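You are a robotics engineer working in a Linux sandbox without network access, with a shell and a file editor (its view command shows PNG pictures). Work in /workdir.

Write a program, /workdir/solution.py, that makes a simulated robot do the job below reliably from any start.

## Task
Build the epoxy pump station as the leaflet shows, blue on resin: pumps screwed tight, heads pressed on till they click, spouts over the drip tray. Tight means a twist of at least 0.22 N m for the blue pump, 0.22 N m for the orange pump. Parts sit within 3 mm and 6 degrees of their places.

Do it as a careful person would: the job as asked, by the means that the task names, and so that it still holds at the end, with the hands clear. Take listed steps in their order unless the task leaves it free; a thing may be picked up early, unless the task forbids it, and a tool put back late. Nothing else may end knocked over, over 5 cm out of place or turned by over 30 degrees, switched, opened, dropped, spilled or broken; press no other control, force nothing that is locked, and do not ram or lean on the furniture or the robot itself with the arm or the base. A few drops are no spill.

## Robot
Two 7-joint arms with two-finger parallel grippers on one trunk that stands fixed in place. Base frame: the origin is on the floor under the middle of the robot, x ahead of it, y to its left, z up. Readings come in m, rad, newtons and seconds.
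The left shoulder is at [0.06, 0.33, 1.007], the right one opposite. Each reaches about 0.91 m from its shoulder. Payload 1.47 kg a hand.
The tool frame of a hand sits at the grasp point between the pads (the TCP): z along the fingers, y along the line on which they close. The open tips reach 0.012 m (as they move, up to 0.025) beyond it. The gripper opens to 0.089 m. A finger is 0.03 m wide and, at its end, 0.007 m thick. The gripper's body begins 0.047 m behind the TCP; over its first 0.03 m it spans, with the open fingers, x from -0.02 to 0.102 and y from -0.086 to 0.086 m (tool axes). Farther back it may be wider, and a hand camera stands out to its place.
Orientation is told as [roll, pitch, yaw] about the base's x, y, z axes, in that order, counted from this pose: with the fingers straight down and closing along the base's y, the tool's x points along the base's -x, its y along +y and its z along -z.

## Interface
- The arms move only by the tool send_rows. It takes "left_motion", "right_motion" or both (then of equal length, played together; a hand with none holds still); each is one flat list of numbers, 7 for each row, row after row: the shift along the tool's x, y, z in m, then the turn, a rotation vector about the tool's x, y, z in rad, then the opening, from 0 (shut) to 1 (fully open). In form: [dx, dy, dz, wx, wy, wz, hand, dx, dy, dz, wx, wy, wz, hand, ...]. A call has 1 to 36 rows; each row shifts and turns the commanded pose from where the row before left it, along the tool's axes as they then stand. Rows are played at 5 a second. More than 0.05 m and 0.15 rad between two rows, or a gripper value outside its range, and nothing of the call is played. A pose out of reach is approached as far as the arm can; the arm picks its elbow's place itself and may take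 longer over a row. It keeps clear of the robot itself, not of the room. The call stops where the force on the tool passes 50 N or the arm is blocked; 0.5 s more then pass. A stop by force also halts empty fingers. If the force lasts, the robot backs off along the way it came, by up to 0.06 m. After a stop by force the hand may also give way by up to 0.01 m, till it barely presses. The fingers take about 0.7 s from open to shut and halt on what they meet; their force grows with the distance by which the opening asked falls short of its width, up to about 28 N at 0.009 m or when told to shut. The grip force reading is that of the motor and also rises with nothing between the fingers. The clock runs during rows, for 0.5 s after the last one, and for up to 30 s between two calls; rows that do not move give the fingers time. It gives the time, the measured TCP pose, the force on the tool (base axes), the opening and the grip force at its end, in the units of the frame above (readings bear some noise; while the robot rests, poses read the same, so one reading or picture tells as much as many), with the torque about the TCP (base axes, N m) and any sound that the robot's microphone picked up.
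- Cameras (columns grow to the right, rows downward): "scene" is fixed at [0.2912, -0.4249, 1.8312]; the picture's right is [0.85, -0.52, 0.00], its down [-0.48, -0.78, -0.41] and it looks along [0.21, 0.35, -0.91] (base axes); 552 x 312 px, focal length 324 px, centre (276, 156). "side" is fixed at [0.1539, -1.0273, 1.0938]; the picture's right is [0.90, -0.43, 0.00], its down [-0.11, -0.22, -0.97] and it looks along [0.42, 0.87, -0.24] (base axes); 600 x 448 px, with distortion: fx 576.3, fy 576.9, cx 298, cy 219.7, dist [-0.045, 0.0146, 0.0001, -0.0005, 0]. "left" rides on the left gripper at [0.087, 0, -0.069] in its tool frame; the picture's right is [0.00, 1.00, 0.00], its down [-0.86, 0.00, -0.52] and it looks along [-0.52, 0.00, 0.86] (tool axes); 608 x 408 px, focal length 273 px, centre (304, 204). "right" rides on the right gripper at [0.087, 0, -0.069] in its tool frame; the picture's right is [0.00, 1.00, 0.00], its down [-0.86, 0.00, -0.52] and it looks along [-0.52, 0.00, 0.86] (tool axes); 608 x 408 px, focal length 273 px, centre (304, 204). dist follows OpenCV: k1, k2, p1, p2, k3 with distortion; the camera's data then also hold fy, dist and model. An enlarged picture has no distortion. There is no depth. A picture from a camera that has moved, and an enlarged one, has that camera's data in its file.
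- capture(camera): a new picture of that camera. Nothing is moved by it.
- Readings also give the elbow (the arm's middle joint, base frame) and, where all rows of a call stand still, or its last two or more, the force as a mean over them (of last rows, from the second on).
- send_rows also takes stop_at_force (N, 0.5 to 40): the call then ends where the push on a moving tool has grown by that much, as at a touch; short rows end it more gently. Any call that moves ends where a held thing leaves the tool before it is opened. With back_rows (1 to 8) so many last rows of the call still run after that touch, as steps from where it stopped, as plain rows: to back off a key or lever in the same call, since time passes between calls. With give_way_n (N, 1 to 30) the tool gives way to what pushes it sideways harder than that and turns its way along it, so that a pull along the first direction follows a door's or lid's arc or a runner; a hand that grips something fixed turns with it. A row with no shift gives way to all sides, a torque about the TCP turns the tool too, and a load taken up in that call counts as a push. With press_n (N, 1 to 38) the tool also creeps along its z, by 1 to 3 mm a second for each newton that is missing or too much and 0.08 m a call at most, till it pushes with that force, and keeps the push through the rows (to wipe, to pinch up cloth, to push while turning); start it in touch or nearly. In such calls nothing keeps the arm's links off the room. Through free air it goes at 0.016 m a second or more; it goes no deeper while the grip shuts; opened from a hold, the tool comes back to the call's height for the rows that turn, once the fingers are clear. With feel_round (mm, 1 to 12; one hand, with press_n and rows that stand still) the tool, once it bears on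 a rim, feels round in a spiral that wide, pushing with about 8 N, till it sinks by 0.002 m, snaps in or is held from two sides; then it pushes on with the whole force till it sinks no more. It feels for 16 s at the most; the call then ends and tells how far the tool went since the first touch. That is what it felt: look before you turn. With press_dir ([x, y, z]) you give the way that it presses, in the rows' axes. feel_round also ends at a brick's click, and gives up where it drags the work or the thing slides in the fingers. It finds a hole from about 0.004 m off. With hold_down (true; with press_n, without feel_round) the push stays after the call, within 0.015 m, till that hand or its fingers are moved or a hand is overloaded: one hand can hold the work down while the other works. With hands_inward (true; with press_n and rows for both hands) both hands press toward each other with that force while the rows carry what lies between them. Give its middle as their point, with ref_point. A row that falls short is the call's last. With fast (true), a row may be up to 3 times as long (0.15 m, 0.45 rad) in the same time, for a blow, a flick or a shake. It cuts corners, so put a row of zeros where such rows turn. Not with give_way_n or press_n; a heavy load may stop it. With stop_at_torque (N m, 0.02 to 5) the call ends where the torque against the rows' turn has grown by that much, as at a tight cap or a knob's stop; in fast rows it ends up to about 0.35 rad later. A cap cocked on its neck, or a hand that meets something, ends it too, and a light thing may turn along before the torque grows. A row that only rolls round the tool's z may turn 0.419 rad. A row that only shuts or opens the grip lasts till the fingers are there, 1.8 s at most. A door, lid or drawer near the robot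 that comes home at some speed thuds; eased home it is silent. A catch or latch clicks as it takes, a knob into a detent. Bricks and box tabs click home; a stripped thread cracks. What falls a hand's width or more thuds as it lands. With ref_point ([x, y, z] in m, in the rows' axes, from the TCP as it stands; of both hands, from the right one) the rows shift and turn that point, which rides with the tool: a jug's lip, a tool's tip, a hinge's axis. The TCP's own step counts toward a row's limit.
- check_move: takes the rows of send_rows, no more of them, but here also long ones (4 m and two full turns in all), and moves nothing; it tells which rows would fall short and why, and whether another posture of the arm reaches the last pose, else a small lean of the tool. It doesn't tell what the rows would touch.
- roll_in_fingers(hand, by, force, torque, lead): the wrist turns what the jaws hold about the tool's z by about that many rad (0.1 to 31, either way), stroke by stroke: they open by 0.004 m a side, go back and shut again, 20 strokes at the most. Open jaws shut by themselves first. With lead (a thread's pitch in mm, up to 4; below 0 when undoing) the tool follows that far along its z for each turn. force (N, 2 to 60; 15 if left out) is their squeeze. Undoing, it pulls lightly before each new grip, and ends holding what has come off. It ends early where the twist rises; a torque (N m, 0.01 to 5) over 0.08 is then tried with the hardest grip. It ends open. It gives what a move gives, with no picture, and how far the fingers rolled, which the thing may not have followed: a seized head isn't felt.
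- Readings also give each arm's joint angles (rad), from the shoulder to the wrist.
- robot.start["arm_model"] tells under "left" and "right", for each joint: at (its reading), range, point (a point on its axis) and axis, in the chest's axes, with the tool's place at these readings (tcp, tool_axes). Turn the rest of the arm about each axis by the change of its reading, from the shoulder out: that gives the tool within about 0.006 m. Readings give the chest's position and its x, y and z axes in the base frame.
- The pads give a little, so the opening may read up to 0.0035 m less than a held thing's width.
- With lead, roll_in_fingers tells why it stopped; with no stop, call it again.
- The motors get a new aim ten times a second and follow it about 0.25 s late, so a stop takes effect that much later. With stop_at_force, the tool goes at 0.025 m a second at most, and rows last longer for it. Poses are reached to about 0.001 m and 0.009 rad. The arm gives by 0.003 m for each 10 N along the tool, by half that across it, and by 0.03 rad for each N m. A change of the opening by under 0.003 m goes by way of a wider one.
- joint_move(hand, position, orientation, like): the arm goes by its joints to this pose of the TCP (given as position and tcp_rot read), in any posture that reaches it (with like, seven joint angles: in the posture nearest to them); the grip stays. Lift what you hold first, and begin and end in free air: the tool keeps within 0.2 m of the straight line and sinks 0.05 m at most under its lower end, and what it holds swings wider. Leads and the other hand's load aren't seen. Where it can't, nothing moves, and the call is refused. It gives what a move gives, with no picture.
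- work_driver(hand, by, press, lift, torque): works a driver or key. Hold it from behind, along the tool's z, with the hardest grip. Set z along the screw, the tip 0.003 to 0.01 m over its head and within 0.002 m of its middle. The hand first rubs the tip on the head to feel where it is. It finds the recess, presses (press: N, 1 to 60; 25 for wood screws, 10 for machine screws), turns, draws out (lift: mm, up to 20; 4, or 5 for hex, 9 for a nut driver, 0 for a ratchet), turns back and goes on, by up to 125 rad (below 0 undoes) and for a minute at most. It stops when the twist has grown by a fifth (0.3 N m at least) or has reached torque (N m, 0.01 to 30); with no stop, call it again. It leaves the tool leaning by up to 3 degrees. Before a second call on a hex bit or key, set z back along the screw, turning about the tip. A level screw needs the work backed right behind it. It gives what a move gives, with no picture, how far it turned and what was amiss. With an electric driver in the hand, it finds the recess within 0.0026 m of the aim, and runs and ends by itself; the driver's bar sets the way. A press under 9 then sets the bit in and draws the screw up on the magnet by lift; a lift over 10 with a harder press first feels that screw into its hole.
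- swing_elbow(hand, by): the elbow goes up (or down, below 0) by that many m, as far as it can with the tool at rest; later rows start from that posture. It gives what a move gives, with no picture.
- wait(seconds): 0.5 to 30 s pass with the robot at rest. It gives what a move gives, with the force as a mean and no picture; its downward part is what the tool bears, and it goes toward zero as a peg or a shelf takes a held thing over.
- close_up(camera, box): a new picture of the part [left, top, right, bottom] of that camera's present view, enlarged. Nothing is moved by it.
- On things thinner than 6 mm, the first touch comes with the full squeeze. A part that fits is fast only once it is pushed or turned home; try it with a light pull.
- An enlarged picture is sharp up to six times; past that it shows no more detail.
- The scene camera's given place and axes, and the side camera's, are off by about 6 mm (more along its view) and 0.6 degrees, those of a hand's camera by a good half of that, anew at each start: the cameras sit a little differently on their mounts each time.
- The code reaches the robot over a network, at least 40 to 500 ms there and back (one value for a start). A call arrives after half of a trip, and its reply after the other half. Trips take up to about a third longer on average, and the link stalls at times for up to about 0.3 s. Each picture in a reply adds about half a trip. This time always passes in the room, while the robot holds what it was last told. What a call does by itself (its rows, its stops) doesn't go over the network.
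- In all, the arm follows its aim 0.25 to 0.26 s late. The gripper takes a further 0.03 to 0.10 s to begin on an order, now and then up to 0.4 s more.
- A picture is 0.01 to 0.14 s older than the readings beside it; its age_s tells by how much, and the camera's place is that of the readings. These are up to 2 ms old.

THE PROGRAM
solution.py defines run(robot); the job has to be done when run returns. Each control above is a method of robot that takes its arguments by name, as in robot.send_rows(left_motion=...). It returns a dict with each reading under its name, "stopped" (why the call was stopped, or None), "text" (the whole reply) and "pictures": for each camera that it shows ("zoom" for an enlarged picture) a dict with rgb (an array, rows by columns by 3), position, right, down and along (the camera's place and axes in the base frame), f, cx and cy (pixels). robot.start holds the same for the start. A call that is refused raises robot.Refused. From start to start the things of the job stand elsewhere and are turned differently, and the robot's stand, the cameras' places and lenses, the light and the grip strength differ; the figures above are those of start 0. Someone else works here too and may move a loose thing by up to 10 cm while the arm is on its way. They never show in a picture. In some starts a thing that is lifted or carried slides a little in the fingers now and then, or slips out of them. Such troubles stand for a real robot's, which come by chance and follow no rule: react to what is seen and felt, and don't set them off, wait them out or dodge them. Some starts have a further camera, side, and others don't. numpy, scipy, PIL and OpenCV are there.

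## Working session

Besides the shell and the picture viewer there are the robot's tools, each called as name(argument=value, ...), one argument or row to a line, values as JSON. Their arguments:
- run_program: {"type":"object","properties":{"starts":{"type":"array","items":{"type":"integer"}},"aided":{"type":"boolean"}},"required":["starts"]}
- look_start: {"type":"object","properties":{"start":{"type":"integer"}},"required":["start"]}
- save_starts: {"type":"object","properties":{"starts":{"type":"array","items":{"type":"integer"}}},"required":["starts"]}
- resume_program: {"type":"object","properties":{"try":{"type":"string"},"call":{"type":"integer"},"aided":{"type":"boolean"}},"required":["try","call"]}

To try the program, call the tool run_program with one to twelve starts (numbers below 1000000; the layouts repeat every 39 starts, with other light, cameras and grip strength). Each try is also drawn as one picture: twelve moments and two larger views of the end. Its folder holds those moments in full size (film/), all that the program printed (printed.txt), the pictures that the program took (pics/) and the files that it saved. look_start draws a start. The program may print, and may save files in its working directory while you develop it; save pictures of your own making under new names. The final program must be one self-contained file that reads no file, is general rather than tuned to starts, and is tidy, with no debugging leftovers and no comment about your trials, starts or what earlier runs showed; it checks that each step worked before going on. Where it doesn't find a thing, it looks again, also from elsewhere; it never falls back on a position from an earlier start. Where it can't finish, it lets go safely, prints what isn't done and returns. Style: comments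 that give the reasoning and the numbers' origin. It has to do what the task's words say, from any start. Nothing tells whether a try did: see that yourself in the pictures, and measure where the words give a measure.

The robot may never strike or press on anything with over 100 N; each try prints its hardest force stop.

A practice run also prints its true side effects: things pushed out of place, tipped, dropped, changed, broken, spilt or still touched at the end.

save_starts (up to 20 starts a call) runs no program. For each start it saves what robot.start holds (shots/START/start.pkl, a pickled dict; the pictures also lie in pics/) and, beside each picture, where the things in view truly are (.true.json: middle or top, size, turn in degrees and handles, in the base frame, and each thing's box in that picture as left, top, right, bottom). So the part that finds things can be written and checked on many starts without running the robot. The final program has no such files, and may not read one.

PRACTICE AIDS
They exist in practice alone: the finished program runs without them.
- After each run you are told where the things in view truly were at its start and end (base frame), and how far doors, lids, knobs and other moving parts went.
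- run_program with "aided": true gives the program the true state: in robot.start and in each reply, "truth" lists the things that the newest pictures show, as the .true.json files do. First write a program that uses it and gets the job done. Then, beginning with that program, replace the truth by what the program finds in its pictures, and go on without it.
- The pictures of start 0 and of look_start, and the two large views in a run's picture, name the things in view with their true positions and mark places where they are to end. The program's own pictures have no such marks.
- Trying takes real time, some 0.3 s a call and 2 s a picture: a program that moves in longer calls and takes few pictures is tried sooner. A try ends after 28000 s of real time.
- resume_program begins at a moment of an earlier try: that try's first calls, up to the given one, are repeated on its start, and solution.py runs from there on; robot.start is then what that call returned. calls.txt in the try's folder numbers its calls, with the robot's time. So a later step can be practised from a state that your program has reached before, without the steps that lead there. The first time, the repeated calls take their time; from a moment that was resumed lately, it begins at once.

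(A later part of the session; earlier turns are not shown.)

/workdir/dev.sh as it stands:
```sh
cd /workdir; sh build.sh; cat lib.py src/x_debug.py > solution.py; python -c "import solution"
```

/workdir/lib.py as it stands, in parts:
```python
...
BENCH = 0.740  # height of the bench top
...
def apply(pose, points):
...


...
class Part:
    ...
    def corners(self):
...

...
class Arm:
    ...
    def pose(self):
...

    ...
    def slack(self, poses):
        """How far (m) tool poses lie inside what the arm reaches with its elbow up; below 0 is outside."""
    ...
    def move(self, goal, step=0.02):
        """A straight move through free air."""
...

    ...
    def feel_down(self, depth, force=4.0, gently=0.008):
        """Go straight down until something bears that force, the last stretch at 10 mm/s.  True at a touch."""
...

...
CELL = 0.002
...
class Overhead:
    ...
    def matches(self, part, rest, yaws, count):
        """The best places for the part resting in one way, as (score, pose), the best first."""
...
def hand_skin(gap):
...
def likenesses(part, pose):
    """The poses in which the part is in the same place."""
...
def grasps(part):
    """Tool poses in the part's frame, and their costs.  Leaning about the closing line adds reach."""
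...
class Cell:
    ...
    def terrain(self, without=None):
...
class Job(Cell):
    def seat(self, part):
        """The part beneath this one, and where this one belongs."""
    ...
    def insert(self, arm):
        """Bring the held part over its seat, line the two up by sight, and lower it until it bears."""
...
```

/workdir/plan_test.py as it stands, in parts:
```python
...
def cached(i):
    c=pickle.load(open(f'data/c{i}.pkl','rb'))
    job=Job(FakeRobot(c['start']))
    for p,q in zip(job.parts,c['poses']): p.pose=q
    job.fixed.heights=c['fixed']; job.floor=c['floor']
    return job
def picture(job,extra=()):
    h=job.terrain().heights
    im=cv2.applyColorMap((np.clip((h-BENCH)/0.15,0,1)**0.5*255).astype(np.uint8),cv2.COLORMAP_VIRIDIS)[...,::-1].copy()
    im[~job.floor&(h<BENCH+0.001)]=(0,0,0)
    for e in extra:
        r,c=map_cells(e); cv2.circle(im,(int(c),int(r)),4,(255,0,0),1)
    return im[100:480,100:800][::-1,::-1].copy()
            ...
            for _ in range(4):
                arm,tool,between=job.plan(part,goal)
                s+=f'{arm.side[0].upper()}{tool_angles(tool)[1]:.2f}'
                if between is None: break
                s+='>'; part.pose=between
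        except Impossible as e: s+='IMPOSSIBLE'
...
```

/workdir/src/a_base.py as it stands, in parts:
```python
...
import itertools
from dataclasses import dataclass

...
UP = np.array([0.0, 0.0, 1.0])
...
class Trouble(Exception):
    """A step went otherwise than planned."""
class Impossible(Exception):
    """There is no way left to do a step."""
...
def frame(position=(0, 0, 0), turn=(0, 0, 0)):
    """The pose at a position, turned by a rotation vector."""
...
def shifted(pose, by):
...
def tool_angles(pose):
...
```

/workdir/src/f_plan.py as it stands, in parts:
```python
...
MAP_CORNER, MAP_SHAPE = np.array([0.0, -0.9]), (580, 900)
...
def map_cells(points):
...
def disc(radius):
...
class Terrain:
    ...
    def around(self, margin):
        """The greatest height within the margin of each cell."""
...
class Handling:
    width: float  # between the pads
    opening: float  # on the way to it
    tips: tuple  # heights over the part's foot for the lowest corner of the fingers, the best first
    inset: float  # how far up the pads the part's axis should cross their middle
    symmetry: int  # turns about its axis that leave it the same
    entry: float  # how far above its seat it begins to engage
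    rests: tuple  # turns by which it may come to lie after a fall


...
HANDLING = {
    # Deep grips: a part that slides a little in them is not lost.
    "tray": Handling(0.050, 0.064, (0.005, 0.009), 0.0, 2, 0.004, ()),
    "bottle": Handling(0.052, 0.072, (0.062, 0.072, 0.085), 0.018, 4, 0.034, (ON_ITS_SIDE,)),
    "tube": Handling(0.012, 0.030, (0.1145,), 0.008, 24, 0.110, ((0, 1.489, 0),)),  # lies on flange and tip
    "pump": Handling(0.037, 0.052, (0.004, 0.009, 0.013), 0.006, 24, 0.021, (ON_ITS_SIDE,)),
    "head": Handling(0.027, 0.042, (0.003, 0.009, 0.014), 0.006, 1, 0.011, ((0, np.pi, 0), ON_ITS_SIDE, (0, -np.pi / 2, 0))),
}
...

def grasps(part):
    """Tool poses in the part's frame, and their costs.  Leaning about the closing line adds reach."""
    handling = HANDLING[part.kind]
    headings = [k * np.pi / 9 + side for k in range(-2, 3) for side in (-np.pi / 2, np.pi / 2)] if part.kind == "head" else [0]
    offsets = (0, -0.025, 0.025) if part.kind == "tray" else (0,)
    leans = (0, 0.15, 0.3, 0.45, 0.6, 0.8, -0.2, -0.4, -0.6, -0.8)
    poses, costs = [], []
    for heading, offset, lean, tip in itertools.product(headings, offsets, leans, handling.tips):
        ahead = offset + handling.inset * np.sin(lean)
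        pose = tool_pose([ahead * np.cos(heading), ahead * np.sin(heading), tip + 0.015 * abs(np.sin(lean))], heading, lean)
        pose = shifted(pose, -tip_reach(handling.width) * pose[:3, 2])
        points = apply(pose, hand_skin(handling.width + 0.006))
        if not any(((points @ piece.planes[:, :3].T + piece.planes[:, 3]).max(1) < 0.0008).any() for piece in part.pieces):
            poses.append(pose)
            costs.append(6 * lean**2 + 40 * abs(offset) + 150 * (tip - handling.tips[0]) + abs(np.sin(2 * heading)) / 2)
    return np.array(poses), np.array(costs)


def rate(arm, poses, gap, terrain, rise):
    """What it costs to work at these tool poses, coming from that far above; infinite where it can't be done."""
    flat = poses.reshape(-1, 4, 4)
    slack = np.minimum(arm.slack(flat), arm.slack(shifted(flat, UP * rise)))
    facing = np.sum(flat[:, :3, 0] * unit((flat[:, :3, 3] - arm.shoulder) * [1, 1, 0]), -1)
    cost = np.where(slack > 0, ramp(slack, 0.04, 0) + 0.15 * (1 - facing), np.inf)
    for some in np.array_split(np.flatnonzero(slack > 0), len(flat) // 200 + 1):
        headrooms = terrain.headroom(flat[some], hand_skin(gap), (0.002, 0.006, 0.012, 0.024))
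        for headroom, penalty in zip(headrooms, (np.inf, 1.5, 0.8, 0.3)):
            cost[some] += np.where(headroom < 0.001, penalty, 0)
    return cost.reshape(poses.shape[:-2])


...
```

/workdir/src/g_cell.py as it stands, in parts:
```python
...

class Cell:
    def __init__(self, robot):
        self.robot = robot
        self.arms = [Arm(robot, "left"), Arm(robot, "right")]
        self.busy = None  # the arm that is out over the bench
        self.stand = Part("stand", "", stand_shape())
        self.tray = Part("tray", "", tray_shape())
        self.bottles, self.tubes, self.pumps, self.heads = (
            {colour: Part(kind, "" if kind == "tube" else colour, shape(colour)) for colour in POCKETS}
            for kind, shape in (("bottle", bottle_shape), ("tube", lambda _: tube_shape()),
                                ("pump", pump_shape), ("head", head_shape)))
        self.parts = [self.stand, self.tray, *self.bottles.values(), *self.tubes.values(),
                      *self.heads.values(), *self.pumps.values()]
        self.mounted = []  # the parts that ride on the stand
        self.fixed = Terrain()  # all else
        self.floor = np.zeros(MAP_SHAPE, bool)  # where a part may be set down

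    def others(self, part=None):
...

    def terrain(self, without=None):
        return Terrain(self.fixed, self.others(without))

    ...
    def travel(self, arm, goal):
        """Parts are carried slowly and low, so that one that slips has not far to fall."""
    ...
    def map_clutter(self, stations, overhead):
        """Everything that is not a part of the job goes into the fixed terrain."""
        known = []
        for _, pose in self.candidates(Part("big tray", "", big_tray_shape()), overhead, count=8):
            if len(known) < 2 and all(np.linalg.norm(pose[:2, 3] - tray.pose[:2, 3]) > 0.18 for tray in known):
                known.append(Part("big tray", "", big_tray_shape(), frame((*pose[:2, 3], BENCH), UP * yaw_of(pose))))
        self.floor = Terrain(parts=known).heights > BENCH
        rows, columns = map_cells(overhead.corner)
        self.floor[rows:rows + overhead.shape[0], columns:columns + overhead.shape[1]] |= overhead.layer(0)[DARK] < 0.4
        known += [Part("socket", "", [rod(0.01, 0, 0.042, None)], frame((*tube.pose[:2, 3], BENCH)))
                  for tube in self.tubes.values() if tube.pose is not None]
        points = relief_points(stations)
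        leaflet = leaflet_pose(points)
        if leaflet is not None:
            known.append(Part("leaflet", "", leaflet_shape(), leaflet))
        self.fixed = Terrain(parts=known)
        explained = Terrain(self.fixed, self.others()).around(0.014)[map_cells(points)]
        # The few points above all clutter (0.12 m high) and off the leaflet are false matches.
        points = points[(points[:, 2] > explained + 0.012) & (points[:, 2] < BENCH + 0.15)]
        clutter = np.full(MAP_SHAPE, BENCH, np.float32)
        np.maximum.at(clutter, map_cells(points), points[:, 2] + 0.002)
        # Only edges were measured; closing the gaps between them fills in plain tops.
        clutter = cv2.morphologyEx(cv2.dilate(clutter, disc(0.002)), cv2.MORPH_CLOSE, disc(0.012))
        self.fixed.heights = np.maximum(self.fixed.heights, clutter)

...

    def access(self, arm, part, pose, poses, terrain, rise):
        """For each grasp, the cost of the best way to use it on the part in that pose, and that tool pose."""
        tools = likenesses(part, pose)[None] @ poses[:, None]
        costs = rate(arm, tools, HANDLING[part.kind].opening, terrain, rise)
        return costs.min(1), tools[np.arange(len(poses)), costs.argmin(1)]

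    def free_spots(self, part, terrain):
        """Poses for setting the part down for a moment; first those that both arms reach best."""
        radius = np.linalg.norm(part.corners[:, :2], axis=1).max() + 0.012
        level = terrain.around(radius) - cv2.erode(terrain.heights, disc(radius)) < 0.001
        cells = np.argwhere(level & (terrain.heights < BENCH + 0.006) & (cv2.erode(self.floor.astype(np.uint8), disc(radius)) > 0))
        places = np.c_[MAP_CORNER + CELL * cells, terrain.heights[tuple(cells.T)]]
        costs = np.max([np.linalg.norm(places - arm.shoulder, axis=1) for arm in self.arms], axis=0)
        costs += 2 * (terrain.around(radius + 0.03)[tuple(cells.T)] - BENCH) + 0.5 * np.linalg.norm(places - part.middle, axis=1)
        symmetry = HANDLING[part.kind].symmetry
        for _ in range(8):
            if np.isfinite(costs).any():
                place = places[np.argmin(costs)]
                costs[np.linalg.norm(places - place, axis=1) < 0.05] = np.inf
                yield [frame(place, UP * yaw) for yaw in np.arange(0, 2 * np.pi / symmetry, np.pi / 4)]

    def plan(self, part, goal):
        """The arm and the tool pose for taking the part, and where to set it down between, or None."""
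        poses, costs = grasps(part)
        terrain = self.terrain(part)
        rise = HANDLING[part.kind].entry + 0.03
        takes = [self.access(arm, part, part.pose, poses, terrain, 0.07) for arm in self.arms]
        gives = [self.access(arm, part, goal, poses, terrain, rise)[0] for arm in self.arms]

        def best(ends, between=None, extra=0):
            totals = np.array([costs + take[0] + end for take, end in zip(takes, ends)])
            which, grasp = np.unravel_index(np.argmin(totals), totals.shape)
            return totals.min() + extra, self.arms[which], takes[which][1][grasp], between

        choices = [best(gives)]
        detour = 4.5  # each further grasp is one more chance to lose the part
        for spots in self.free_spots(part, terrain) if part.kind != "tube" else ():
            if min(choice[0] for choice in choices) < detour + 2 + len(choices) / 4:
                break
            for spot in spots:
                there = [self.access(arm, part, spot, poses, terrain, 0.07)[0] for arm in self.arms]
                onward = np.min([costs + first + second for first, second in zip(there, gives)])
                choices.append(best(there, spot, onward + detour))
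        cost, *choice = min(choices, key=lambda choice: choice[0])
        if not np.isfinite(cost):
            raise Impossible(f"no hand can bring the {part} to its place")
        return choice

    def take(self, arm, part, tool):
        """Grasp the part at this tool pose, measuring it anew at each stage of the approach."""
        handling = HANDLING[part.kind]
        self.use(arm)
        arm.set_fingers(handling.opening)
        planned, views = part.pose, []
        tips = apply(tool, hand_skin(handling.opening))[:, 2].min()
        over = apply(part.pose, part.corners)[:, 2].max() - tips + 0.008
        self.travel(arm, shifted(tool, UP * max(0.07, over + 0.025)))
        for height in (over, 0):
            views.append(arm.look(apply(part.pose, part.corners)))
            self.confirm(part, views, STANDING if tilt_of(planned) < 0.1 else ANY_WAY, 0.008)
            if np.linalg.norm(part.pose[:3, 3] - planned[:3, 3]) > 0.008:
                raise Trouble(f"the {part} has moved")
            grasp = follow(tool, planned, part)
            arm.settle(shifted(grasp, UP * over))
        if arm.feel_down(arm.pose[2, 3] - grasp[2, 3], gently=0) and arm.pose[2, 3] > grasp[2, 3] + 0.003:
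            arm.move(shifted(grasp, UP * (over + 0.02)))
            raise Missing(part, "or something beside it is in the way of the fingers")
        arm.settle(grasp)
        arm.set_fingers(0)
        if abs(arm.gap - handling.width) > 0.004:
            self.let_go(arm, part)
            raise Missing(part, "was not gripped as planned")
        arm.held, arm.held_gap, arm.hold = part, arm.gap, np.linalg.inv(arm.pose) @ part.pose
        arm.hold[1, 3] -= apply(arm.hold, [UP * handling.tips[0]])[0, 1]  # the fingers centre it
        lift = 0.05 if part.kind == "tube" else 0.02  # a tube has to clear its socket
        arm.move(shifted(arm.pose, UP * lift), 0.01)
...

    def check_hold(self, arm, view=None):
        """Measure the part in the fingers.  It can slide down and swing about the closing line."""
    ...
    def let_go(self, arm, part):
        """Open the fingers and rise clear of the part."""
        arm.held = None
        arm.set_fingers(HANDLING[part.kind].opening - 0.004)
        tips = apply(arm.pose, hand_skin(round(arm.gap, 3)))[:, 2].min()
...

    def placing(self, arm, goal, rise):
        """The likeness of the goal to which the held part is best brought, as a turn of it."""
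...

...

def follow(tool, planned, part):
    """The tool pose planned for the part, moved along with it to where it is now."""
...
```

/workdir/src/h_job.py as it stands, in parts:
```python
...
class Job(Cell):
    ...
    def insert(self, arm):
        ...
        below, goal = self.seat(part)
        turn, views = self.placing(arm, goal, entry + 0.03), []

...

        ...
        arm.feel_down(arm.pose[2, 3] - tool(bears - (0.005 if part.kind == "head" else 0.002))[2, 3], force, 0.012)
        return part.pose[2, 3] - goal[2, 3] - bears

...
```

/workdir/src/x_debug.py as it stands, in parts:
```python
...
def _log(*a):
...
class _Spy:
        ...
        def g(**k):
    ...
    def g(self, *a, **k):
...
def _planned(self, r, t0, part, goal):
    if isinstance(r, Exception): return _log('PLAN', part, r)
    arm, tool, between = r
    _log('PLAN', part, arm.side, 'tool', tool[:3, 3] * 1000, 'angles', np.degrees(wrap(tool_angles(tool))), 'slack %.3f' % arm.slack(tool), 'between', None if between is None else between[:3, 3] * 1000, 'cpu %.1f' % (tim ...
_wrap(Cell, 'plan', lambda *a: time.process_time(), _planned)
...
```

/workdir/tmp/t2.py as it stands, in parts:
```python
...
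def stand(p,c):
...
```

View /workdir/tmp/a.png

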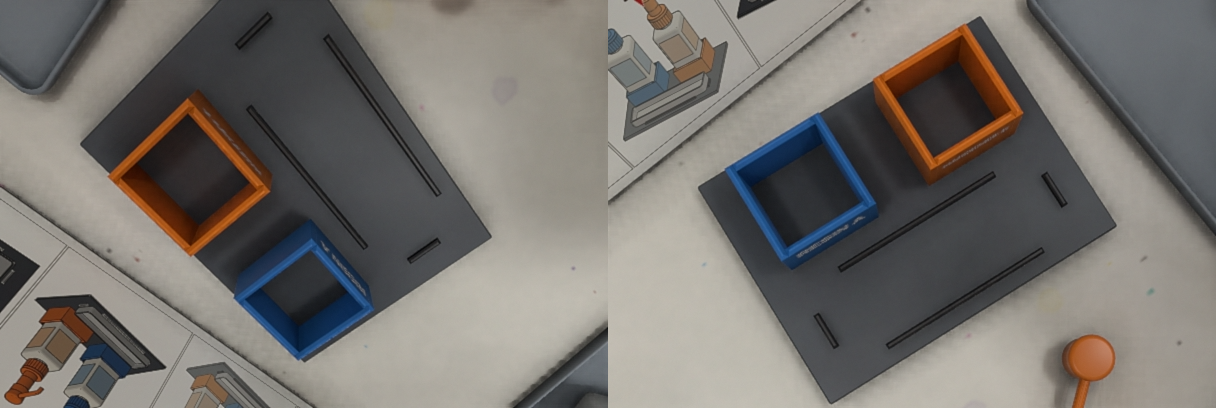

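View /workdir/tmp/b.png

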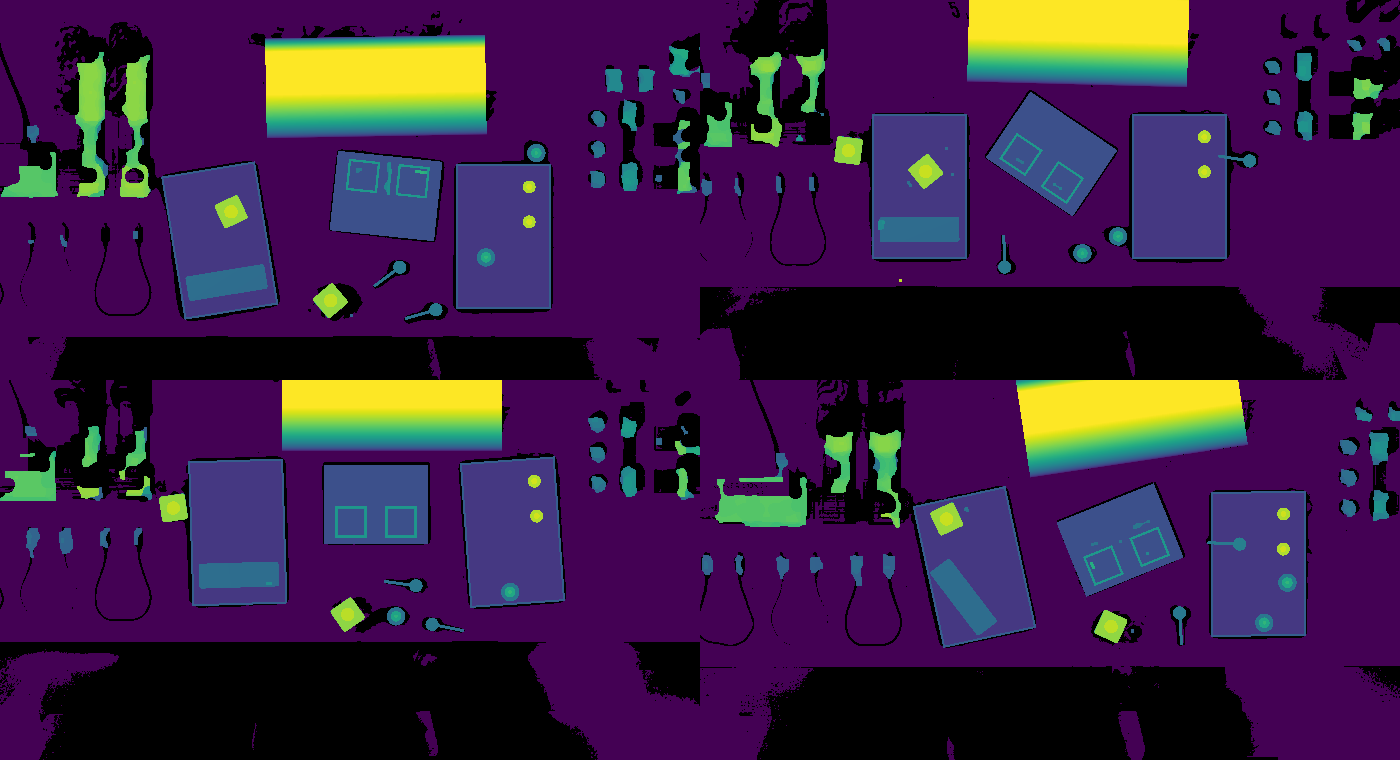

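```bash
cd /workdir && export OMP_NUM_THREADS=1; python - <<'EOF'
import re
p='src/g_cell.py'; s=open(p).read()
old=s[s.index("        self.floor = Terrain(parts=known).heights > BENCH"):s.index("        known += [Part(\"socket\"")]
new='''        # Between the things that stand on the bench there is surely bench.
        footprints = np.vstack([apply(thing.pose, thing.corners) for thing in known + self.others()])
        cv2.fillConvexPoly(self.floor, cv2.convexHull(np.c_[map_cells(footprints)[::-1]].astype(np.int32)), 1)
'''
s=s.replace(old,new)
old=s[s.index("        explained = Terrain(self.fixed"):s.index("        clutter = np.full(")]
new='''        explained = Terrain(self.fixed, self.others()).around(0.014)[map_cells(points)] > BENCH
        # The few points above all clutter (0.12 m high) and off the leaflet are false matches.
        points = points[~explained & (points[:, 2] > BENCH + 0.012) & (points[:, 2] < BENCH + 0.15)]
'''
s=s.replace(old,new)
s=s.replace("np.zeros(MAP_SHAPE, bool)  # where","np.zeros(MAP_SHAPE, np.uint8)  # where").replace("cv2.erode(self.floor.astype(np.uint8), disc","cv2.erode(self.floor, disc")
s=s.replace("def access(self, arm, part, pose, poses, terrain, rise):","def access(self, arm, part, pose, poses, terrain, rise, gap):").replace("costs = rate(arm, tools, HANDLING[part.kind].opening, terrain, rise)","costs = rate(arm, tools, gap, terrain, rise)")
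s=s.replace("""        rise = HANDLING[part.kind].entry + 0.03
        takes = [self.access(arm, part, part.pose, poses, terrain, 0.07) for arm in self.arms]
        gives = [self.access(arm, part, goal, poses, terrain, rise)[0] for arm in self.arms]
""","""        handling = HANDLING[part.kind]
        takes = [self.access(arm, part, part.pose, poses, terrain, 0.07, handling.opening) for arm in self.arms]
        gives = [self.access(arm, part, goal, poses, terrain, handling.entry + 0.03, handling.release)[0] for arm in self.arms]
""").replace("self.access(arm, part, spot, poses, terrain, 0.07)[0]","self.access(arm, part, spot, poses, terrain, 0.07, handling.opening)[0]")
s=s.replace("HANDLING[part.kind].opening - 0.004","HANDLING[part.kind].release")
open(p,'w').write(s)
p='src/f_plan.py'; s=open(p).read()
s=s.replace("""    opening: float  # on the way to it
""","""    opening: float  # on the way to it
    release: float  # on the way from it
""").replace("0.050, 0.064,","0.050, 0.064, 0.057,").replace("0.052, 0.072,","0.052, 0.072, 0.062,").replace("0.012, 0.030,","0.012, 0.030, 0.022,").replace("0.037, 0.052,","0.037, 0.052, 0.047,").replace("0.027, 0.042,","0.027, 0.042, 0.037,")
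open(p,'w').write(s)
p='plan_test.py'; s=open(p).read()
s=s.replace("job.floor=c['floor']","""job.floor=np.zeros(MAP_SHAPE,np.uint8)
    m=Terrain(parts=job.parts).around(0.014)>BENCH; job.fixed.heights[m&(job.fixed.heights>BENCH+0.0135)&(np.abs(job.fixed.heights-BENCH-0.042)>1e-4)]=BENCH
    fp=np.vstack([np.c_[map_cells(apply(p.pose,p.corners))] for p in job.parts]+[np.argwhere(np.abs(job.fixed.heights-BENCH-0.004)<1e-4)])
    cv2.fillConvexPoly(job.floor,cv2.convexHull(fp[:,::-1].astype(np.int32)),1)""").replace("~job.floor&","(job.floor==0)&")
open(p,'w').write(s)
EOF
sh dev.sh; timeout 500 python plan_test.py 2 4 5 8 9 11 12 13 17
```

```text
2 stand [ 0.57 -0.07] -96 tr:R0.01 bo:L-0.01 bo:L0.15 tu:R0.15 tu:R0.00 pu:R0.00 pu:R-0.20 he:L0.15 he:R0.00 t 13
4 stand [ 0.65 -0.  ] 56 tr:IMPOSSIBLE bo:L0.00 bo:L0.01 tu:R0.16 tu:R0.30 pu:L0.00 pu:L0.00 he:R0.00 he:L0.15 t 12
5 stand [ 0.71 -0.05] 90 tr:IMPOSSIBLE bo:R0.00 bo:L0.16 tu:R0.15 tu:R0.30 pu:R-0.20 pu:L0.15 he:R0.15 he:L0.30 t 11
8 stand [ 0.64 -0.14] 112 tr:R-0.00 bo:R0.01 bo:L0.15 tu:R0.00 tu:R0.00 pu:R-0.20 pu:R0.00 he:R0.15 he:R0.00 t 13
9 stand [ 0.56 -0.1 ] -95 tr:IMPOSSIBLE bo:L0.00 bo:L0.30 tu:R-0.00 tu:R0.00 pu:R-0.00 pu:R-0.20 he:R-0.00 he:R-0.20 t 12
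11 stand [ 0.59 -0.09] 84 tr:IMPOSSIBLE bo:L0.16 bo:L0.01 tu:R0.00 tu:R0.00 pu:R0.15 pu:R0.30 he:R-0.00 he:R0.00 t 11
12 stand [ 0.7 -0. ] 70 tr:IMPOSSIBLE bo:R-0.00 bo:L0.16 tu:R0.15 tu:R0.45 pu:R0.15 pu:R0.30 he:R0.45 he:L0.15 t 12
13 stand [ 0.61 -0.1 ] -71 tr:L0.00 bo:L0.15 bo:R0.30 tu:R0.15 tu:R0.15 pu:R-0.00 pu:R0.15 he:R-0.20 he:R-0.00 t 12
17 stand [ 0.69 -0.1 ] 83 tr:IMPOSSIBLE bo:L0.45 bo:L0.15 tu:R0.15 tu:R0.15 pu:R0.15 pu:R0.15 he:R0.00 he:R0.15 t 11
```

```bash
cd /workdir && export OMP_NUM_THREADS=1; cat > tmp/v.py <<'EOF'
import sys; sys.path.insert(0,'/workdir')
from plan_test import *
np.set_printoptions(precision=1)
for i in (4,5,9,11,12,17):
    job=cached(i); part=job.tray; goal=job.seat(part)[1]
    poses,costs=grasps(part); T=job.terrain(part)
    for a in job.arms:
        t=job.access(a,part,part.pose,poses,T,0.07,0.064)[0]; g=job.access(a,part,goal,poses,T,0.034,0.057)[0]
        print(i,a.side,len(poses),'take',np.isfinite(t).sum(),t.min(),'give',np.isfinite(g).sum(),g.min(), 'slack',a.slack(likenesses(part,goal)[None]@poses[:,None]).max(), 'tray',part.pose[:3,3]*1000)
    tool=goal@poses[0]; pts=apply(tool,hand_skin(0.057)); h=pts[:,2]-T.around(0.002)[map_cells(pts)]
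    k=np.argmin(h); print('  ',h[k],apply(np.linalg.inv(goal),pts[k][None])*1000)
EOF
python tmp/v.py
```

```text
4 left 60 take 57 0.417708932914932 give 0 inf slack 4.329916234147024e-05 tray [500.2 260.  742.3]
4 right 60 take 32 0.3378756130807179 give 2 3.1018252255397325 slack 0.0947716486392764 tray [500.2 260.  742.3]
   0.006194142676698711 [[-15.   35.5   6.2]]
5 left 60 take 60 0.10752595094410745 give 0 inf slack 0.00323495486758274 tray [568.9 221.4 743. ]
5 right 60 take 46 0.054476051533819826 give 0 inf slack 0.020722021547226244 tray [568.9 221.4 743. ]
   0.006194142676698711 [[-15.   35.5   6.2]]
9 left 60 take 4 0.31878749008146745 give 0 inf slack 0.12516039897507736 tray [557.2 153.2 743.5]
9 right 60 take 8 0.3643689425654034 give 0 inf slack 0.15837234490227403 tray [557.2 153.2 743.5]
   -0.018776296280515692 [[ 15.  -76.8  78.2]]
11 left 60 take 12 0.008099725074243879 give 0 inf slack 0.07463942706575566 tray [492.6 238.6 744. ]
11 right 60 take 29 0.051873033907085274 give 2 2.6796600558841073 slack 0.13581663104768898 tray [492.6 238.6 744. ]
   0.006194142676698711 [[-15.   35.5   6.2]]
12 left 60 take 42 0.08604689234698666 give 0 inf slack -0.03745928120376474 tray [610.7 292.6 743.3]
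12 right 60 take 7 0.5765329278050242 give 0 inf slack 0.08954895457609935 tray [610.7 292.6 743.3]
   0.006194142676698711 [[-15.   35.5   6.2]]
17 left 60 take 9 0.4112815714045501 give 0 inf slack -0.019314612511187046 tray [554.7 147.8 743. ]
17 right 60 take 0 inf give 2 3.5323252700990286 slack 0.06427036128971042 tray [554.7 147.8 743. ]
   0.006194142676698711 [[-15.   35.5   6.2]]
```

```bash
cd /workdir && export OMP_NUM_THREADS=1; python - <<'EOF'
p='src/f_plan.py'; s=open(p).read()
old=s[s.index("def grasps(part):"):s.index("def grasps(part):")]
s=s.replace('''def grasps(part):''','''def arrivals(part):
    """The ways in which the part may be put on a place, as turns of that place, and their costs."""
    turns = likenesses(part, np.eye(4))
    if part.kind != "tray":
        return turns, np.zeros(len(turns))
    # One long edge first lets the hand lean across the tray, for reach; the other edge then drops by 0.01 m at most.
    tilts = np.array([0, 0.1, -0.1, 0.2, -0.2])
    edges = [np.array([0, -0.025 * np.sign(tilt), 0]) for tilt in tilts]
    tilted = [frame(edge, (tilt, 0, 0)) @ frame(-edge) @ turn for edge, tilt in zip(edges, tilts) for turn in turns]
    return np.array(tilted), np.repeat(8 * np.abs(tilts), len(turns))


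def grasps(part):''')
s=s.replace("(0.002, 0.006, 0.012, 0.024))","(0, 0.002, 0.006, 0.012, 0.024))").replace("(np.inf, 1.5, 0.8, 0.3)","(np.inf, 2.0, 1.5, 0.8, 0.3)")
open(p,'w').write(s)

p='src/g_cell.py'; s=open(p).read()
a=s.index("    def access(self"); b=s.index("    def take(self")
s=s[:a]+'''    def takings(self, part, poses, terrain):
        """For each arm and grasp, the cost of taking the part from where it is, and the tool pose for that."""
        tools = likenesses(part, part.pose)[None] @ poses[:, None]
        costs = np.array([rate(arm, tools, HANDLING[part.kind].opening, terrain, 0.07) for arm in self.arms])
        return costs.min(2), tools[np.arange(len(poses)), costs.argmin(2)]

    def puttings(self, arm, part, goal, poses, terrain):
        """For each grasp and way of arrival, the cost of putting the part on the goal."""
        handling = HANDLING[part.kind]
        turns, costs = arrivals(part)
        return costs + rate(arm, (goal @ turns)[None] @ poses[:, None], handling.release, terrain, handling.entry + 0.03)

    def free_spots(self, part, terrain, shun=()):
        """Poses for setting the part down for a moment; first those that both arms reach best."""
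        radius = np.linalg.norm(part.corners[:, :2], axis=1).max() + 0.012
        level = terrain.around(radius) - cv2.erode(terrain.heights, disc(radius)) < 0.001
        cells = np.argwhere(level & (terrain.heights < BENCH + 0.006) & (cv2.erode(self.floor, disc(radius)) > 0))
        places = np.c_[MAP_CORNER + CELL * cells, terrain.heights[tuple(cells.T)]]
        costs = np.max([np.linalg.norm(places - arm.shoulder, axis=1) for arm in self.arms], axis=0)
        costs += 2 * (terrain.around(radius + 0.03)[tuple(cells.T)] - BENCH) + 0.5 * np.linalg.norm(places - part.middle, axis=1)
        for place in shun:
            costs[np.linalg.norm(places[:, :2] - place[:2], axis=1) < radius + 0.12] = np.inf
        symmetry = HANDLING[part.kind].symmetry
        for _ in range(8):
            if np.isfinite(costs).any():
                place = places[np.argmin(costs)]
                costs[np.linalg.norm(places - place, axis=1) < 0.05] = np.inf
                yield from (frame(place, UP * yaw) for yaw in np.arange(0, 2 * np.pi / symmetry, np.pi / 4))

    def plans(self, part, goals, terrain):
        """For each goal, the best way to bring the part there in one grasp."""
        poses, costs = grasps(part)
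        takings, tools = self.takings(part, poses, terrain)
        for goal in goals:
            totals = costs + takings + [self.puttings(arm, part, goal, poses, terrain).min(1) for arm in self.arms]
            which, grasp = np.unravel_index(np.argmin(totals), totals.shape)
            yield Plan(totals.min(), part, self.arms[which], tools[which, grasp], goal)

    def plan(self, part, goal):
        """The next carry: the part to its goal, or to a spot where it can be taken better, or a neighbour aside."""
        terrain = self.terrain(part)
        best, = self.plans(part, [goal], terrain)
        if best.cost < 2 * DETOUR:
            return best
        for other in self.others(part):
            near = min(np.linalg.norm(other.pose[:2, 3] - place[:2, 3]) for place in (part.pose, goal)) < 0.17
            if near and other.kind not in ("stand", "tube") and other not in self.mounted:
                freed, = self.plans(part, [goal], self.terrain(part, other))
                if freed.cost + DETOUR < best.cost:
                    around = self.terrain(other)
                    spots = self.free_spots(other, around, [part.pose[:3, 3], self.stand.middle])
                    for plan in itertools.islice(self.plans(other, spots, around), 12):
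                        best = min(best, replace(plan, cost=plan.cost / 2 + DETOUR + freed.cost))
        spots = self.free_spots(part, terrain) if part.kind != "tube" else ()
        for tried, plan in enumerate(self.plans(part, spots, terrain)):
            if best.cost < DETOUR + 3 + tried / 4:
                break
            if plan.cost + DETOUR < best.cost:
                onward, = self.plans(replace(part, pose=plan.goal), [goal], terrain)
                best = min(best, replace(plan, cost=plan.cost + DETOUR + onward.cost))
        if not np.isfinite(best.cost):
            raise Impossible(f"no hand can bring the {part} to its place")
        return best

'''+s[b:]
s=s.replace('''    def terrain(self, without=None):
        return Terrain(self.fixed, self.others(without))''','''    def terrain(self, *without):
        return Terrain(self.fixed, [part for part in self.others() if part not in without])''')
s=s.replace('''

class Cell:''','''DETOUR = 3.0  # the cost of one more carry, which is one more chance to lose a part


@dataclass
class Plan:
    cost: float
    part: Part
    arm: Arm
    tool: np.ndarray  # for the grasp
    goal: np.ndarray  # of the part

    def __lt__(self, other):
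        return self.cost < other.cost


class Cell:''')
a=s.index("    def placing(self"); b=s.index("def follow(")
s=s[:a]+'''    def placing(self, arm, goal):
        """The best way of arrival for the part as it is held."""
        part = arm.held
        costs = self.puttings(arm, part, goal, np.linalg.inv(arm.hold)[None], self.terrain(part))[0]
        if not np.isfinite(costs.min()):
            raise Trouble(f"the {part} can't be brought there as it is held")
        if part.kind == "pump":  # leave room for a long first stroke, clockwise
            costs = costs - 0.2 * np.cumprod([np.isfinite(np.roll(costs, k)) for k in range(1, 10)], axis=0).sum(0)
        return arrivals(part)[0][np.argmin(costs)]

    def set_down(self, arm, spot):
        part = arm.held
        spot = spot @ self.placing(arm, spot)
        self.travel(arm, shifted(spot @ np.linalg.inv(arm.hold), UP * 0.025))
        self.check_hold(arm)
        arm.move(shifted(spot @ np.linalg.inv(arm.hold), UP * 0.012))
        arm.feel_down(0.016, 3)
        self.let_go(arm, part)

    def fetch(self, part, goal):
        """Get the part into a hand that can bring it to the goal."""
        for _ in range(5):
            plan = self.plan(part, goal)
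            self.take(plan.arm, plan.part, plan.tool)
            if plan.goal is goal:
                return plan.arm
            self.set_down(plan.arm, plan.goal)
        raise Trouble(f"the {part} did not get into a suitable grasp")


'''+s[b:]
open(p,'w').write(s)
p='src/a_base.py'; s=open(p).read()
s=s.replace("import dataclass","import dataclass, replace"); open(p,'w').write(s)
p='src/h_job.py'; s=open(p).read()
s=s.replace("self.placing(arm, goal, entry + 0.03)","self.placing(arm, goal)").replace("return part.pose[2, 3] - goal[2, 3] - bears","return part.pose[2, 3] - (goal @ turn)[2, 3] - bears")
open(p,'w').write(s)
p='plan_test.py'; s=open(p).read()
s=s.replace("""                arm,tool,between=job.plan(part,goal)
                s+=f'{arm.side[0].upper()}{tool_angles(tool)[1]:.2f}'
                if between is None: break
                s+='>'; part.pose=between""","""                pl=job.plan(part,goal)
                s+=('' if pl.part is part else f'[{pl.part}]')+f'{pl.arm.side[0].upper()}{tool_angles(pl.tool)[1]:.2f}({pl.cost:.0f})'
                if pl.goal is goal: break
                s+='>'; pl.part.pose=pl.goal""")
open(p,'w').write(s)
p='src/x_debug.py'; s=open(p).read()
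s=s.replace("""    arm, tool, between = r
    _log('PLAN', part, arm.side,""","""    arm, tool, between = r.arm, r.tool, None if r.goal is goal else r.goal
    _log('PLAN', r.part, 'cost %.1f' % r.cost, arm.side,""")
open(p,'w').write(s)
EOF
sh dev.sh; (timeout 500 python plan_test.py 0 1 2 3 4 5 6 7 8 9 > tmp/c1.log 2>&1 &); timeout 500 python plan_test.py 10 11 12 13 14 15 16 17 18 > tmp/c2.log 2>&1; sleep 20; cat tmp/c1.log tmp/c2.log
```

```text
0 stand [ 0.53 -0.01] 179 tr:R0.16(3) bo:L-0.00(0) bo:L0.15(0) tu:R-0.00(0) tu:R-0.00(0) pu:R0.00(1) pu:R-0.00(1) he:R0.00(1) he:R0.00(0) t 5
1 stand [ 0.68 -0.18] -81 tr:R0.00(3) bo:R0.30(1) bo:R0.80(5) tu:R0.30(1) tu:R0.30(1) pu:R0.15(2) pu:R0.15(1) he:R0.15(2) he:R-0.00(5) t 4
2 stand [ 0.57 -0.07] -96 tr:R0.01(3) bo:L-0.01(0) bo:L0.15(0) tu:R0.15(0) tu:R0.00(0) pu:R0.00(1) pu:R-0.20(2) he:L0.15(0) he:R0.00(0) t 4
3 stand [ 0.52 -0.09] 4 tr:R-0.00(3) bo:R-0.00(0) bo:L0.00(0) tu:R0.00(0) tu:R0.00(0) pu:R-0.00(1) pu:R0.15(1) he:R-0.20(1) he:R-0.00(1) t 4
4 stand [ 0.65 -0.  ] 56 tr:R0.30(5) bo:L0.00(0) bo:L0.01(0) tu:R0.16(0) tu:R0.30(1) pu:L0.00(1) pu:L0.00(1) he:R0.00(1) he:L0.15(0) t 4
5 stand [ 0.71 -0.05] 90 tr:R0.45(7) bo:R0.00(0) bo:L0.16(1) tu:R0.15(0) tu:R0.30(1) pu:R-0.20(2) pu:L0.15(1) he:R0.15(1) he:L0.30(1) t 6
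6 stand [0.45 0.18] -87 tr:L0.00(4) bo:L0.00(0) bo:L-0.01(0) tu:L0.00(0) tu:L0.00(0) pu:R-0.20(2) pu:R-0.00(1) he:L0.15(2) he:R0.00(1) t 4
7 stand [ 0.54 -0.1 ] -16 tr:R0.00(3) bo:L-0.00(0) bo:L0.15(0) tu:R0.00(0) tu:R0.00(0) pu:R0.00(2) pu:R-0.00(1) he:R0.00(2) he:R0.00(1) t 4
8 stand [ 0.64 -0.14] 112 tr:R-0.00(3) bo:R0.01(0) bo:L0.15(0) tu:R0.00(0) tu:R0.00(0) pu:R-0.20(2) pu:R0.00(2) he:R0.15(1) he:R0.00(0) t 3
9 stand [ 0.56 -0.1 ] -95 tr:L-0.20(6) bo:L0.00(0) bo:L0.30(1) tu:R-0.00(0) tu:R0.00(0) pu:R-0.00(1) pu:R-0.20(2) he:R-0.00(1) he:R-0.20(1) t 3
10 stand [ 0.6 -0.1] 5 tr:R0.15(4) bo:R0.01(0) bo:R0.15(0) tu:R-0.00(0) tu:R0.15(0) pu:R0.00(1) pu:R0.01(1) he:R0.15(1) he:R0.15(1) t 4
11 stand [ 0.59 -0.09] 84 tr:R0.15(4) bo:L0.16(0) bo:L0.01(0) tu:R0.00(0) tu:R0.00(0) pu:R0.15(2) pu:R0.30(2) he:R-0.00(0) he:R0.00(1) t 4
12 stand [ 0.7 -0. ] 70 tr:L0.00(5) bo:R-0.00(0) bo:L0.16(0) tu:R0.15(0) tu:R0.45(1) pu:R0.15(1) pu:R0.30(2) he:R0.45(6) he:L0.15(1) t 4
13 stand [ 0.61 -0.1 ] -71 tr:R-0.20(4) bo:L0.15(0) bo:R0.30(1) tu:R0.15(0) tu:R0.15(0) pu:R-0.00(1) pu:R0.15(1) he:R-0.20(3) he:R-0.00(1) t 4
14 stand [0.42 0.05] 7 tr:L0.15(4) bo:L0.00(0) bo:L-0.00(0) tu:R0.00(0) tu:R0.00(0) pu:L0.00(1) pu:R-0.00(1) he:R-0.00(1) he:R0.00(0) t 4
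15 stand [0.61 0.03] -163 tr:L0.00(5) bo:L0.15(0) bo:L0.00(0) tu:R0.30(1) tu:R0.15(0) pu:R0.15(1) pu:L0.00(1) he:R0.15(2) he:R-0.00(1) t 4
16 stand [0.65 0.03] -98 tr:L-0.00(3) bo:L0.16(0) bo:R0.15(0) tu:R0.45(1) tu:R0.30(1) pu:L0.30(2) pu:R0.14(2) he:L0.15(2) he:L0.30(1) t 4
17 stand [ 0.69 -0.1 ] 83 tr:[orange bottle]L0.00(7)>R-0.00(4) bo:L0.45(1) bo:R0.15(0) tu:R0.15(0) tu:R0.15(0) pu:R0.15(2) pu:R0.15(2) he:R0.00(1) he:R0.15(1) t 6
18 stand [ 0.55 -0.14] 7 tr:L-0.00(4) bo:R-0.00(0) bo:R0.15(0) tu:R0.00(0) tu:R0.00(0) pu:R-0.00(1) pu:R-0.00(1) he:R-0.00(0) he:R0.30(1) t 3
```

run_program(
  starts=[3,2,5],
  aided=true,
)

```text
start 3: the program ran to its end; ended at 483 s after 232 calls; force stops 0; side effects: none; picture: runs/018_start3/film.png
truly, at the start (base frame, m): pump stand middle [0.517, -0.089, 0.761], turned 4.0 degrees; steel drip tray middle [0.45, 0.196, 0.752], turned -71.0 degrees; resin dispenser bottle middle [0.398, 0.066, 0.801], turned -74.0 degrees; dip tube middle [0.565, -0.36, 0.807], turned -90.0 degrees; hardener dispenser bottle middle [0.613, 0.239, 0.805], turned 123.0 degrees; dip tube middle [0.635, -0.36, 0.807], turned -90.0 degrees; blue pump middle [0.723, -0.377, 0.771], turned -58.0 degrees; blue pump head middle [0.414, -0.353, 0.757], turned -35.0 degrees; orange pump middle [0.68, -0.144, 0.771], turned 27.0 degrees; orange pump head middle [0.544, -0.465, 0.752], turned 96.0 degrees; bottle tray middle [0.531, 0.223, 0.746], turned -71.0 degrees; pump tray middle [0.535, -0.31, 0.76], turned -90.0 degrees; red plug middle [0.54, 0.42, 0.747], turned -90.0 degrees
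truly, at the end (base frame, m): pump stand middle [0.517, -0.089, 0.761], turned 4.0 degrees; steel drip tray middle [0.519, -0.128, 0.757], turned -176.0 degrees; resin dispenser bottle middle [0.465, -0.056, 0.81], turned -86.0 degrees; dip tube middle [0.464, -0.056, 0.825], turned -57.0 degrees; hardener dispenser bottle middle [0.564, -0.051, 0.81], turned 94.0 degrees; dip tube middle [0.635, -0.36, 0.807], turned -90.0 degrees; blue pump middle [0.723, -0.377, 0.771], turned -58.0 degrees; blue pump head middle [0.414, -0.353, 0.757], turned -35.0 degrees; orange pump middle [0.68, -0.144, 0.771], turned 27.0 degrees; orange pump head middle [0.544, -0.465, 0.752], turned 96.0 degrees; pump tray middle [0.535, -0.31, 0.76], turned -90.0 degrees; bottle tray middle [0.531, 0.223, 0.746], turned -71.0 degrees; pump station leaflet middle [0.84, -0.054, 0.873], turned -90.0 degrees; yellow lead middle [0.436, 0.601, 0.743]; red lead middle [0.436, 0.453, 0.743]; yellow plug middle [0.54, 0.568, 0.747], turned -90.0 degrees

start 2: the program ran to its end; ended at 1149 s after 648 calls; force stops 0; side effects: none; picture: runs/018_start2/film.png
truly, at the start (base frame, m): pump stand middle [0.567, -0.073, 0.761], turned -96.0 degrees; steel drip tray middle [0.394, 0.245, 0.752], turned -81.0 degrees; resin dispenser bottle middle [0.358, 0.037, 0.801], turned 41.0 degrees; dip tube middle [0.515, -0.36, 0.807], turned -90.0 degrees; hardener dispenser bottle middle [0.536, 0.236, 0.805], turned 115.0 degrees; dip tube middle [0.585, -0.36, 0.807], turned -90.0 degrees; blue pump middle [0.444, -0.274, 0.775], turned 81.0 degrees; blue pump head middle [0.331, -0.148, 0.752], turned -163.0 degrees; orange pump middle [0.654, -0.374, 0.771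], turned -136.0 degrees; orange pump head middle [0.409, -0.08, 0.752], turned -143.0 degrees; bottle tray middle [0.477, 0.259, 0.746], turned -81.0 degrees; pump station leaflet middle [0.785, -0.053, 0.873], turned -89.0 degrees; spinner motor middle [0.605, -0.671, 0.788], turned -90.0 degrees; red plug middle [0.49, 0.42, 0.747], turned -90.0 degrees; thumb nut middle [0.6, -0.495, 0.75], turned -90.0 degrees
truly, at the end (base frame, m): pump stand middle [0.567, -0.073, 0.761], turned -96.0 degrees; steel drip tray middle [0.527, -0.068, 0.757], turned -97.0 degrees; resin dispenser bottle middle [0.607, -0.028, 0.81], turned 84.0 degrees; dip tube middle [0.596, -0.126, 0.825], turned -73.0 degrees; hardener dispenser bottle middle [0.596, -0.127, 0.81], turned 84.0 degrees; dip tube middle [0.607, -0.028, 0.825], turned -66.0 degrees; blue pump middle [0.607, -0.028, 0.889], turned 37.0 degrees; blue pump head middle [0.582, -0.025, 0.924], turned -97.0 degrees; orange pump middle [0.596, -0.127, 0.889], turned -125.0 degrees; orange pump head middle [0.571, -0.124, 0.922], turned -96.0 degrees; yellow lead middle [0.386, 0.601, 0.743]; red lead middle [0.386, 0.453, 0.743]; yellow plug middle [0.49, 0.568, 0.747], turned -90.0 degrees; red plug middle [0.49, 0.486, 0.747], turned -90.0 degrees; yellow plug middle [0.489, 0.634, 0.747], turned -90.0 degrees; red plug middle [0.49, 0.42, 0.747], turned -90.0 degrees

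start 5: the program ran to its end; ended at 800 s after 453 calls; force stops 0; side effects: pumps head resin is still touched; picture: runs/018_start5/film.png
truly, at the start (base frame, m): pump stand middle [0.71, -0.053, 0.761], turned 90.0 degrees; steel drip tray middle [0.568, 0.222, 0.752], turned -88.0 degrees; resin dispenser bottle middle [0.49, 0.004, 0.801], turned -144.0 degrees; dip tube middle [0.687, -0.374, 0.807], turned -86.0 degrees; hardener dispenser bottle middle [0.703, 0.352, 0.801], turned -170.0 degrees; dip tube middle [0.757, -0.369, 0.807], turned -86.0 degrees; blue pump middle [0.535, -0.321, 0.775], turned -91.0 degrees; blue pump head middle [0.55, -0.108, 0.752], turned 172.0 degrees; orange pump middle [0.486, -0.093, 0.771], turned -22.0 degrees; orange pump head middle [0.465, -0.19, 0.752], turned -11.0 degrees; pump tray middle [0.653, -0.327, 0.76], turned -86.0 degrees; bottle tray middle [0.653, 0.224, 0.746], turned -88.0 degrees; red lead middle [0.536, 0.453, 0.743]; red plug middle [0.64, 0.42, 0.747], turned -90.0 degrees
truly, at the end (base frame, m): pump stand middle [0.71, -0.053, 0.761], turned 90.0 degrees; steel drip tray middle [0.751, -0.053, 0.757], turned -90.0 degrees; resin dispenser bottle middle [0.675, -0.103, 0.81], turned 179.0 degrees; dip tube middle [0.675, -0.104, 0.825], turned -73.0 degrees; hardener dispenser bottle middle [0.675, -0.003, 0.81], turned 179.0 degrees; dip tube middle [0.674, -0.003, 0.825], turned -56.0 degrees; blue pump middle [0.675, -0.103, 0.889], turned 62.0 degrees; blue pump head middle [0.707, -0.107, 0.962], turned 90.0 degrees; orange pump middle [0.675, -0.003, 0.889], turned -5.0 degrees; orange pump head middle [0.465, -0.19, 0.752], turned -11.0 degrees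; pump station leaflet middle [0.918, -0.085, 0.873], turned -90.0 degrees; pump tray middle [0.653, -0.327, 0.76], turned -86.0 degrees; bottle tray middle [0.653, 0.224, 0.746], turned -88.0 degrees; yellow lead middle [0.536, 0.601, 0.743]; red lead middle [0.536, 0.453, 0.743]
```

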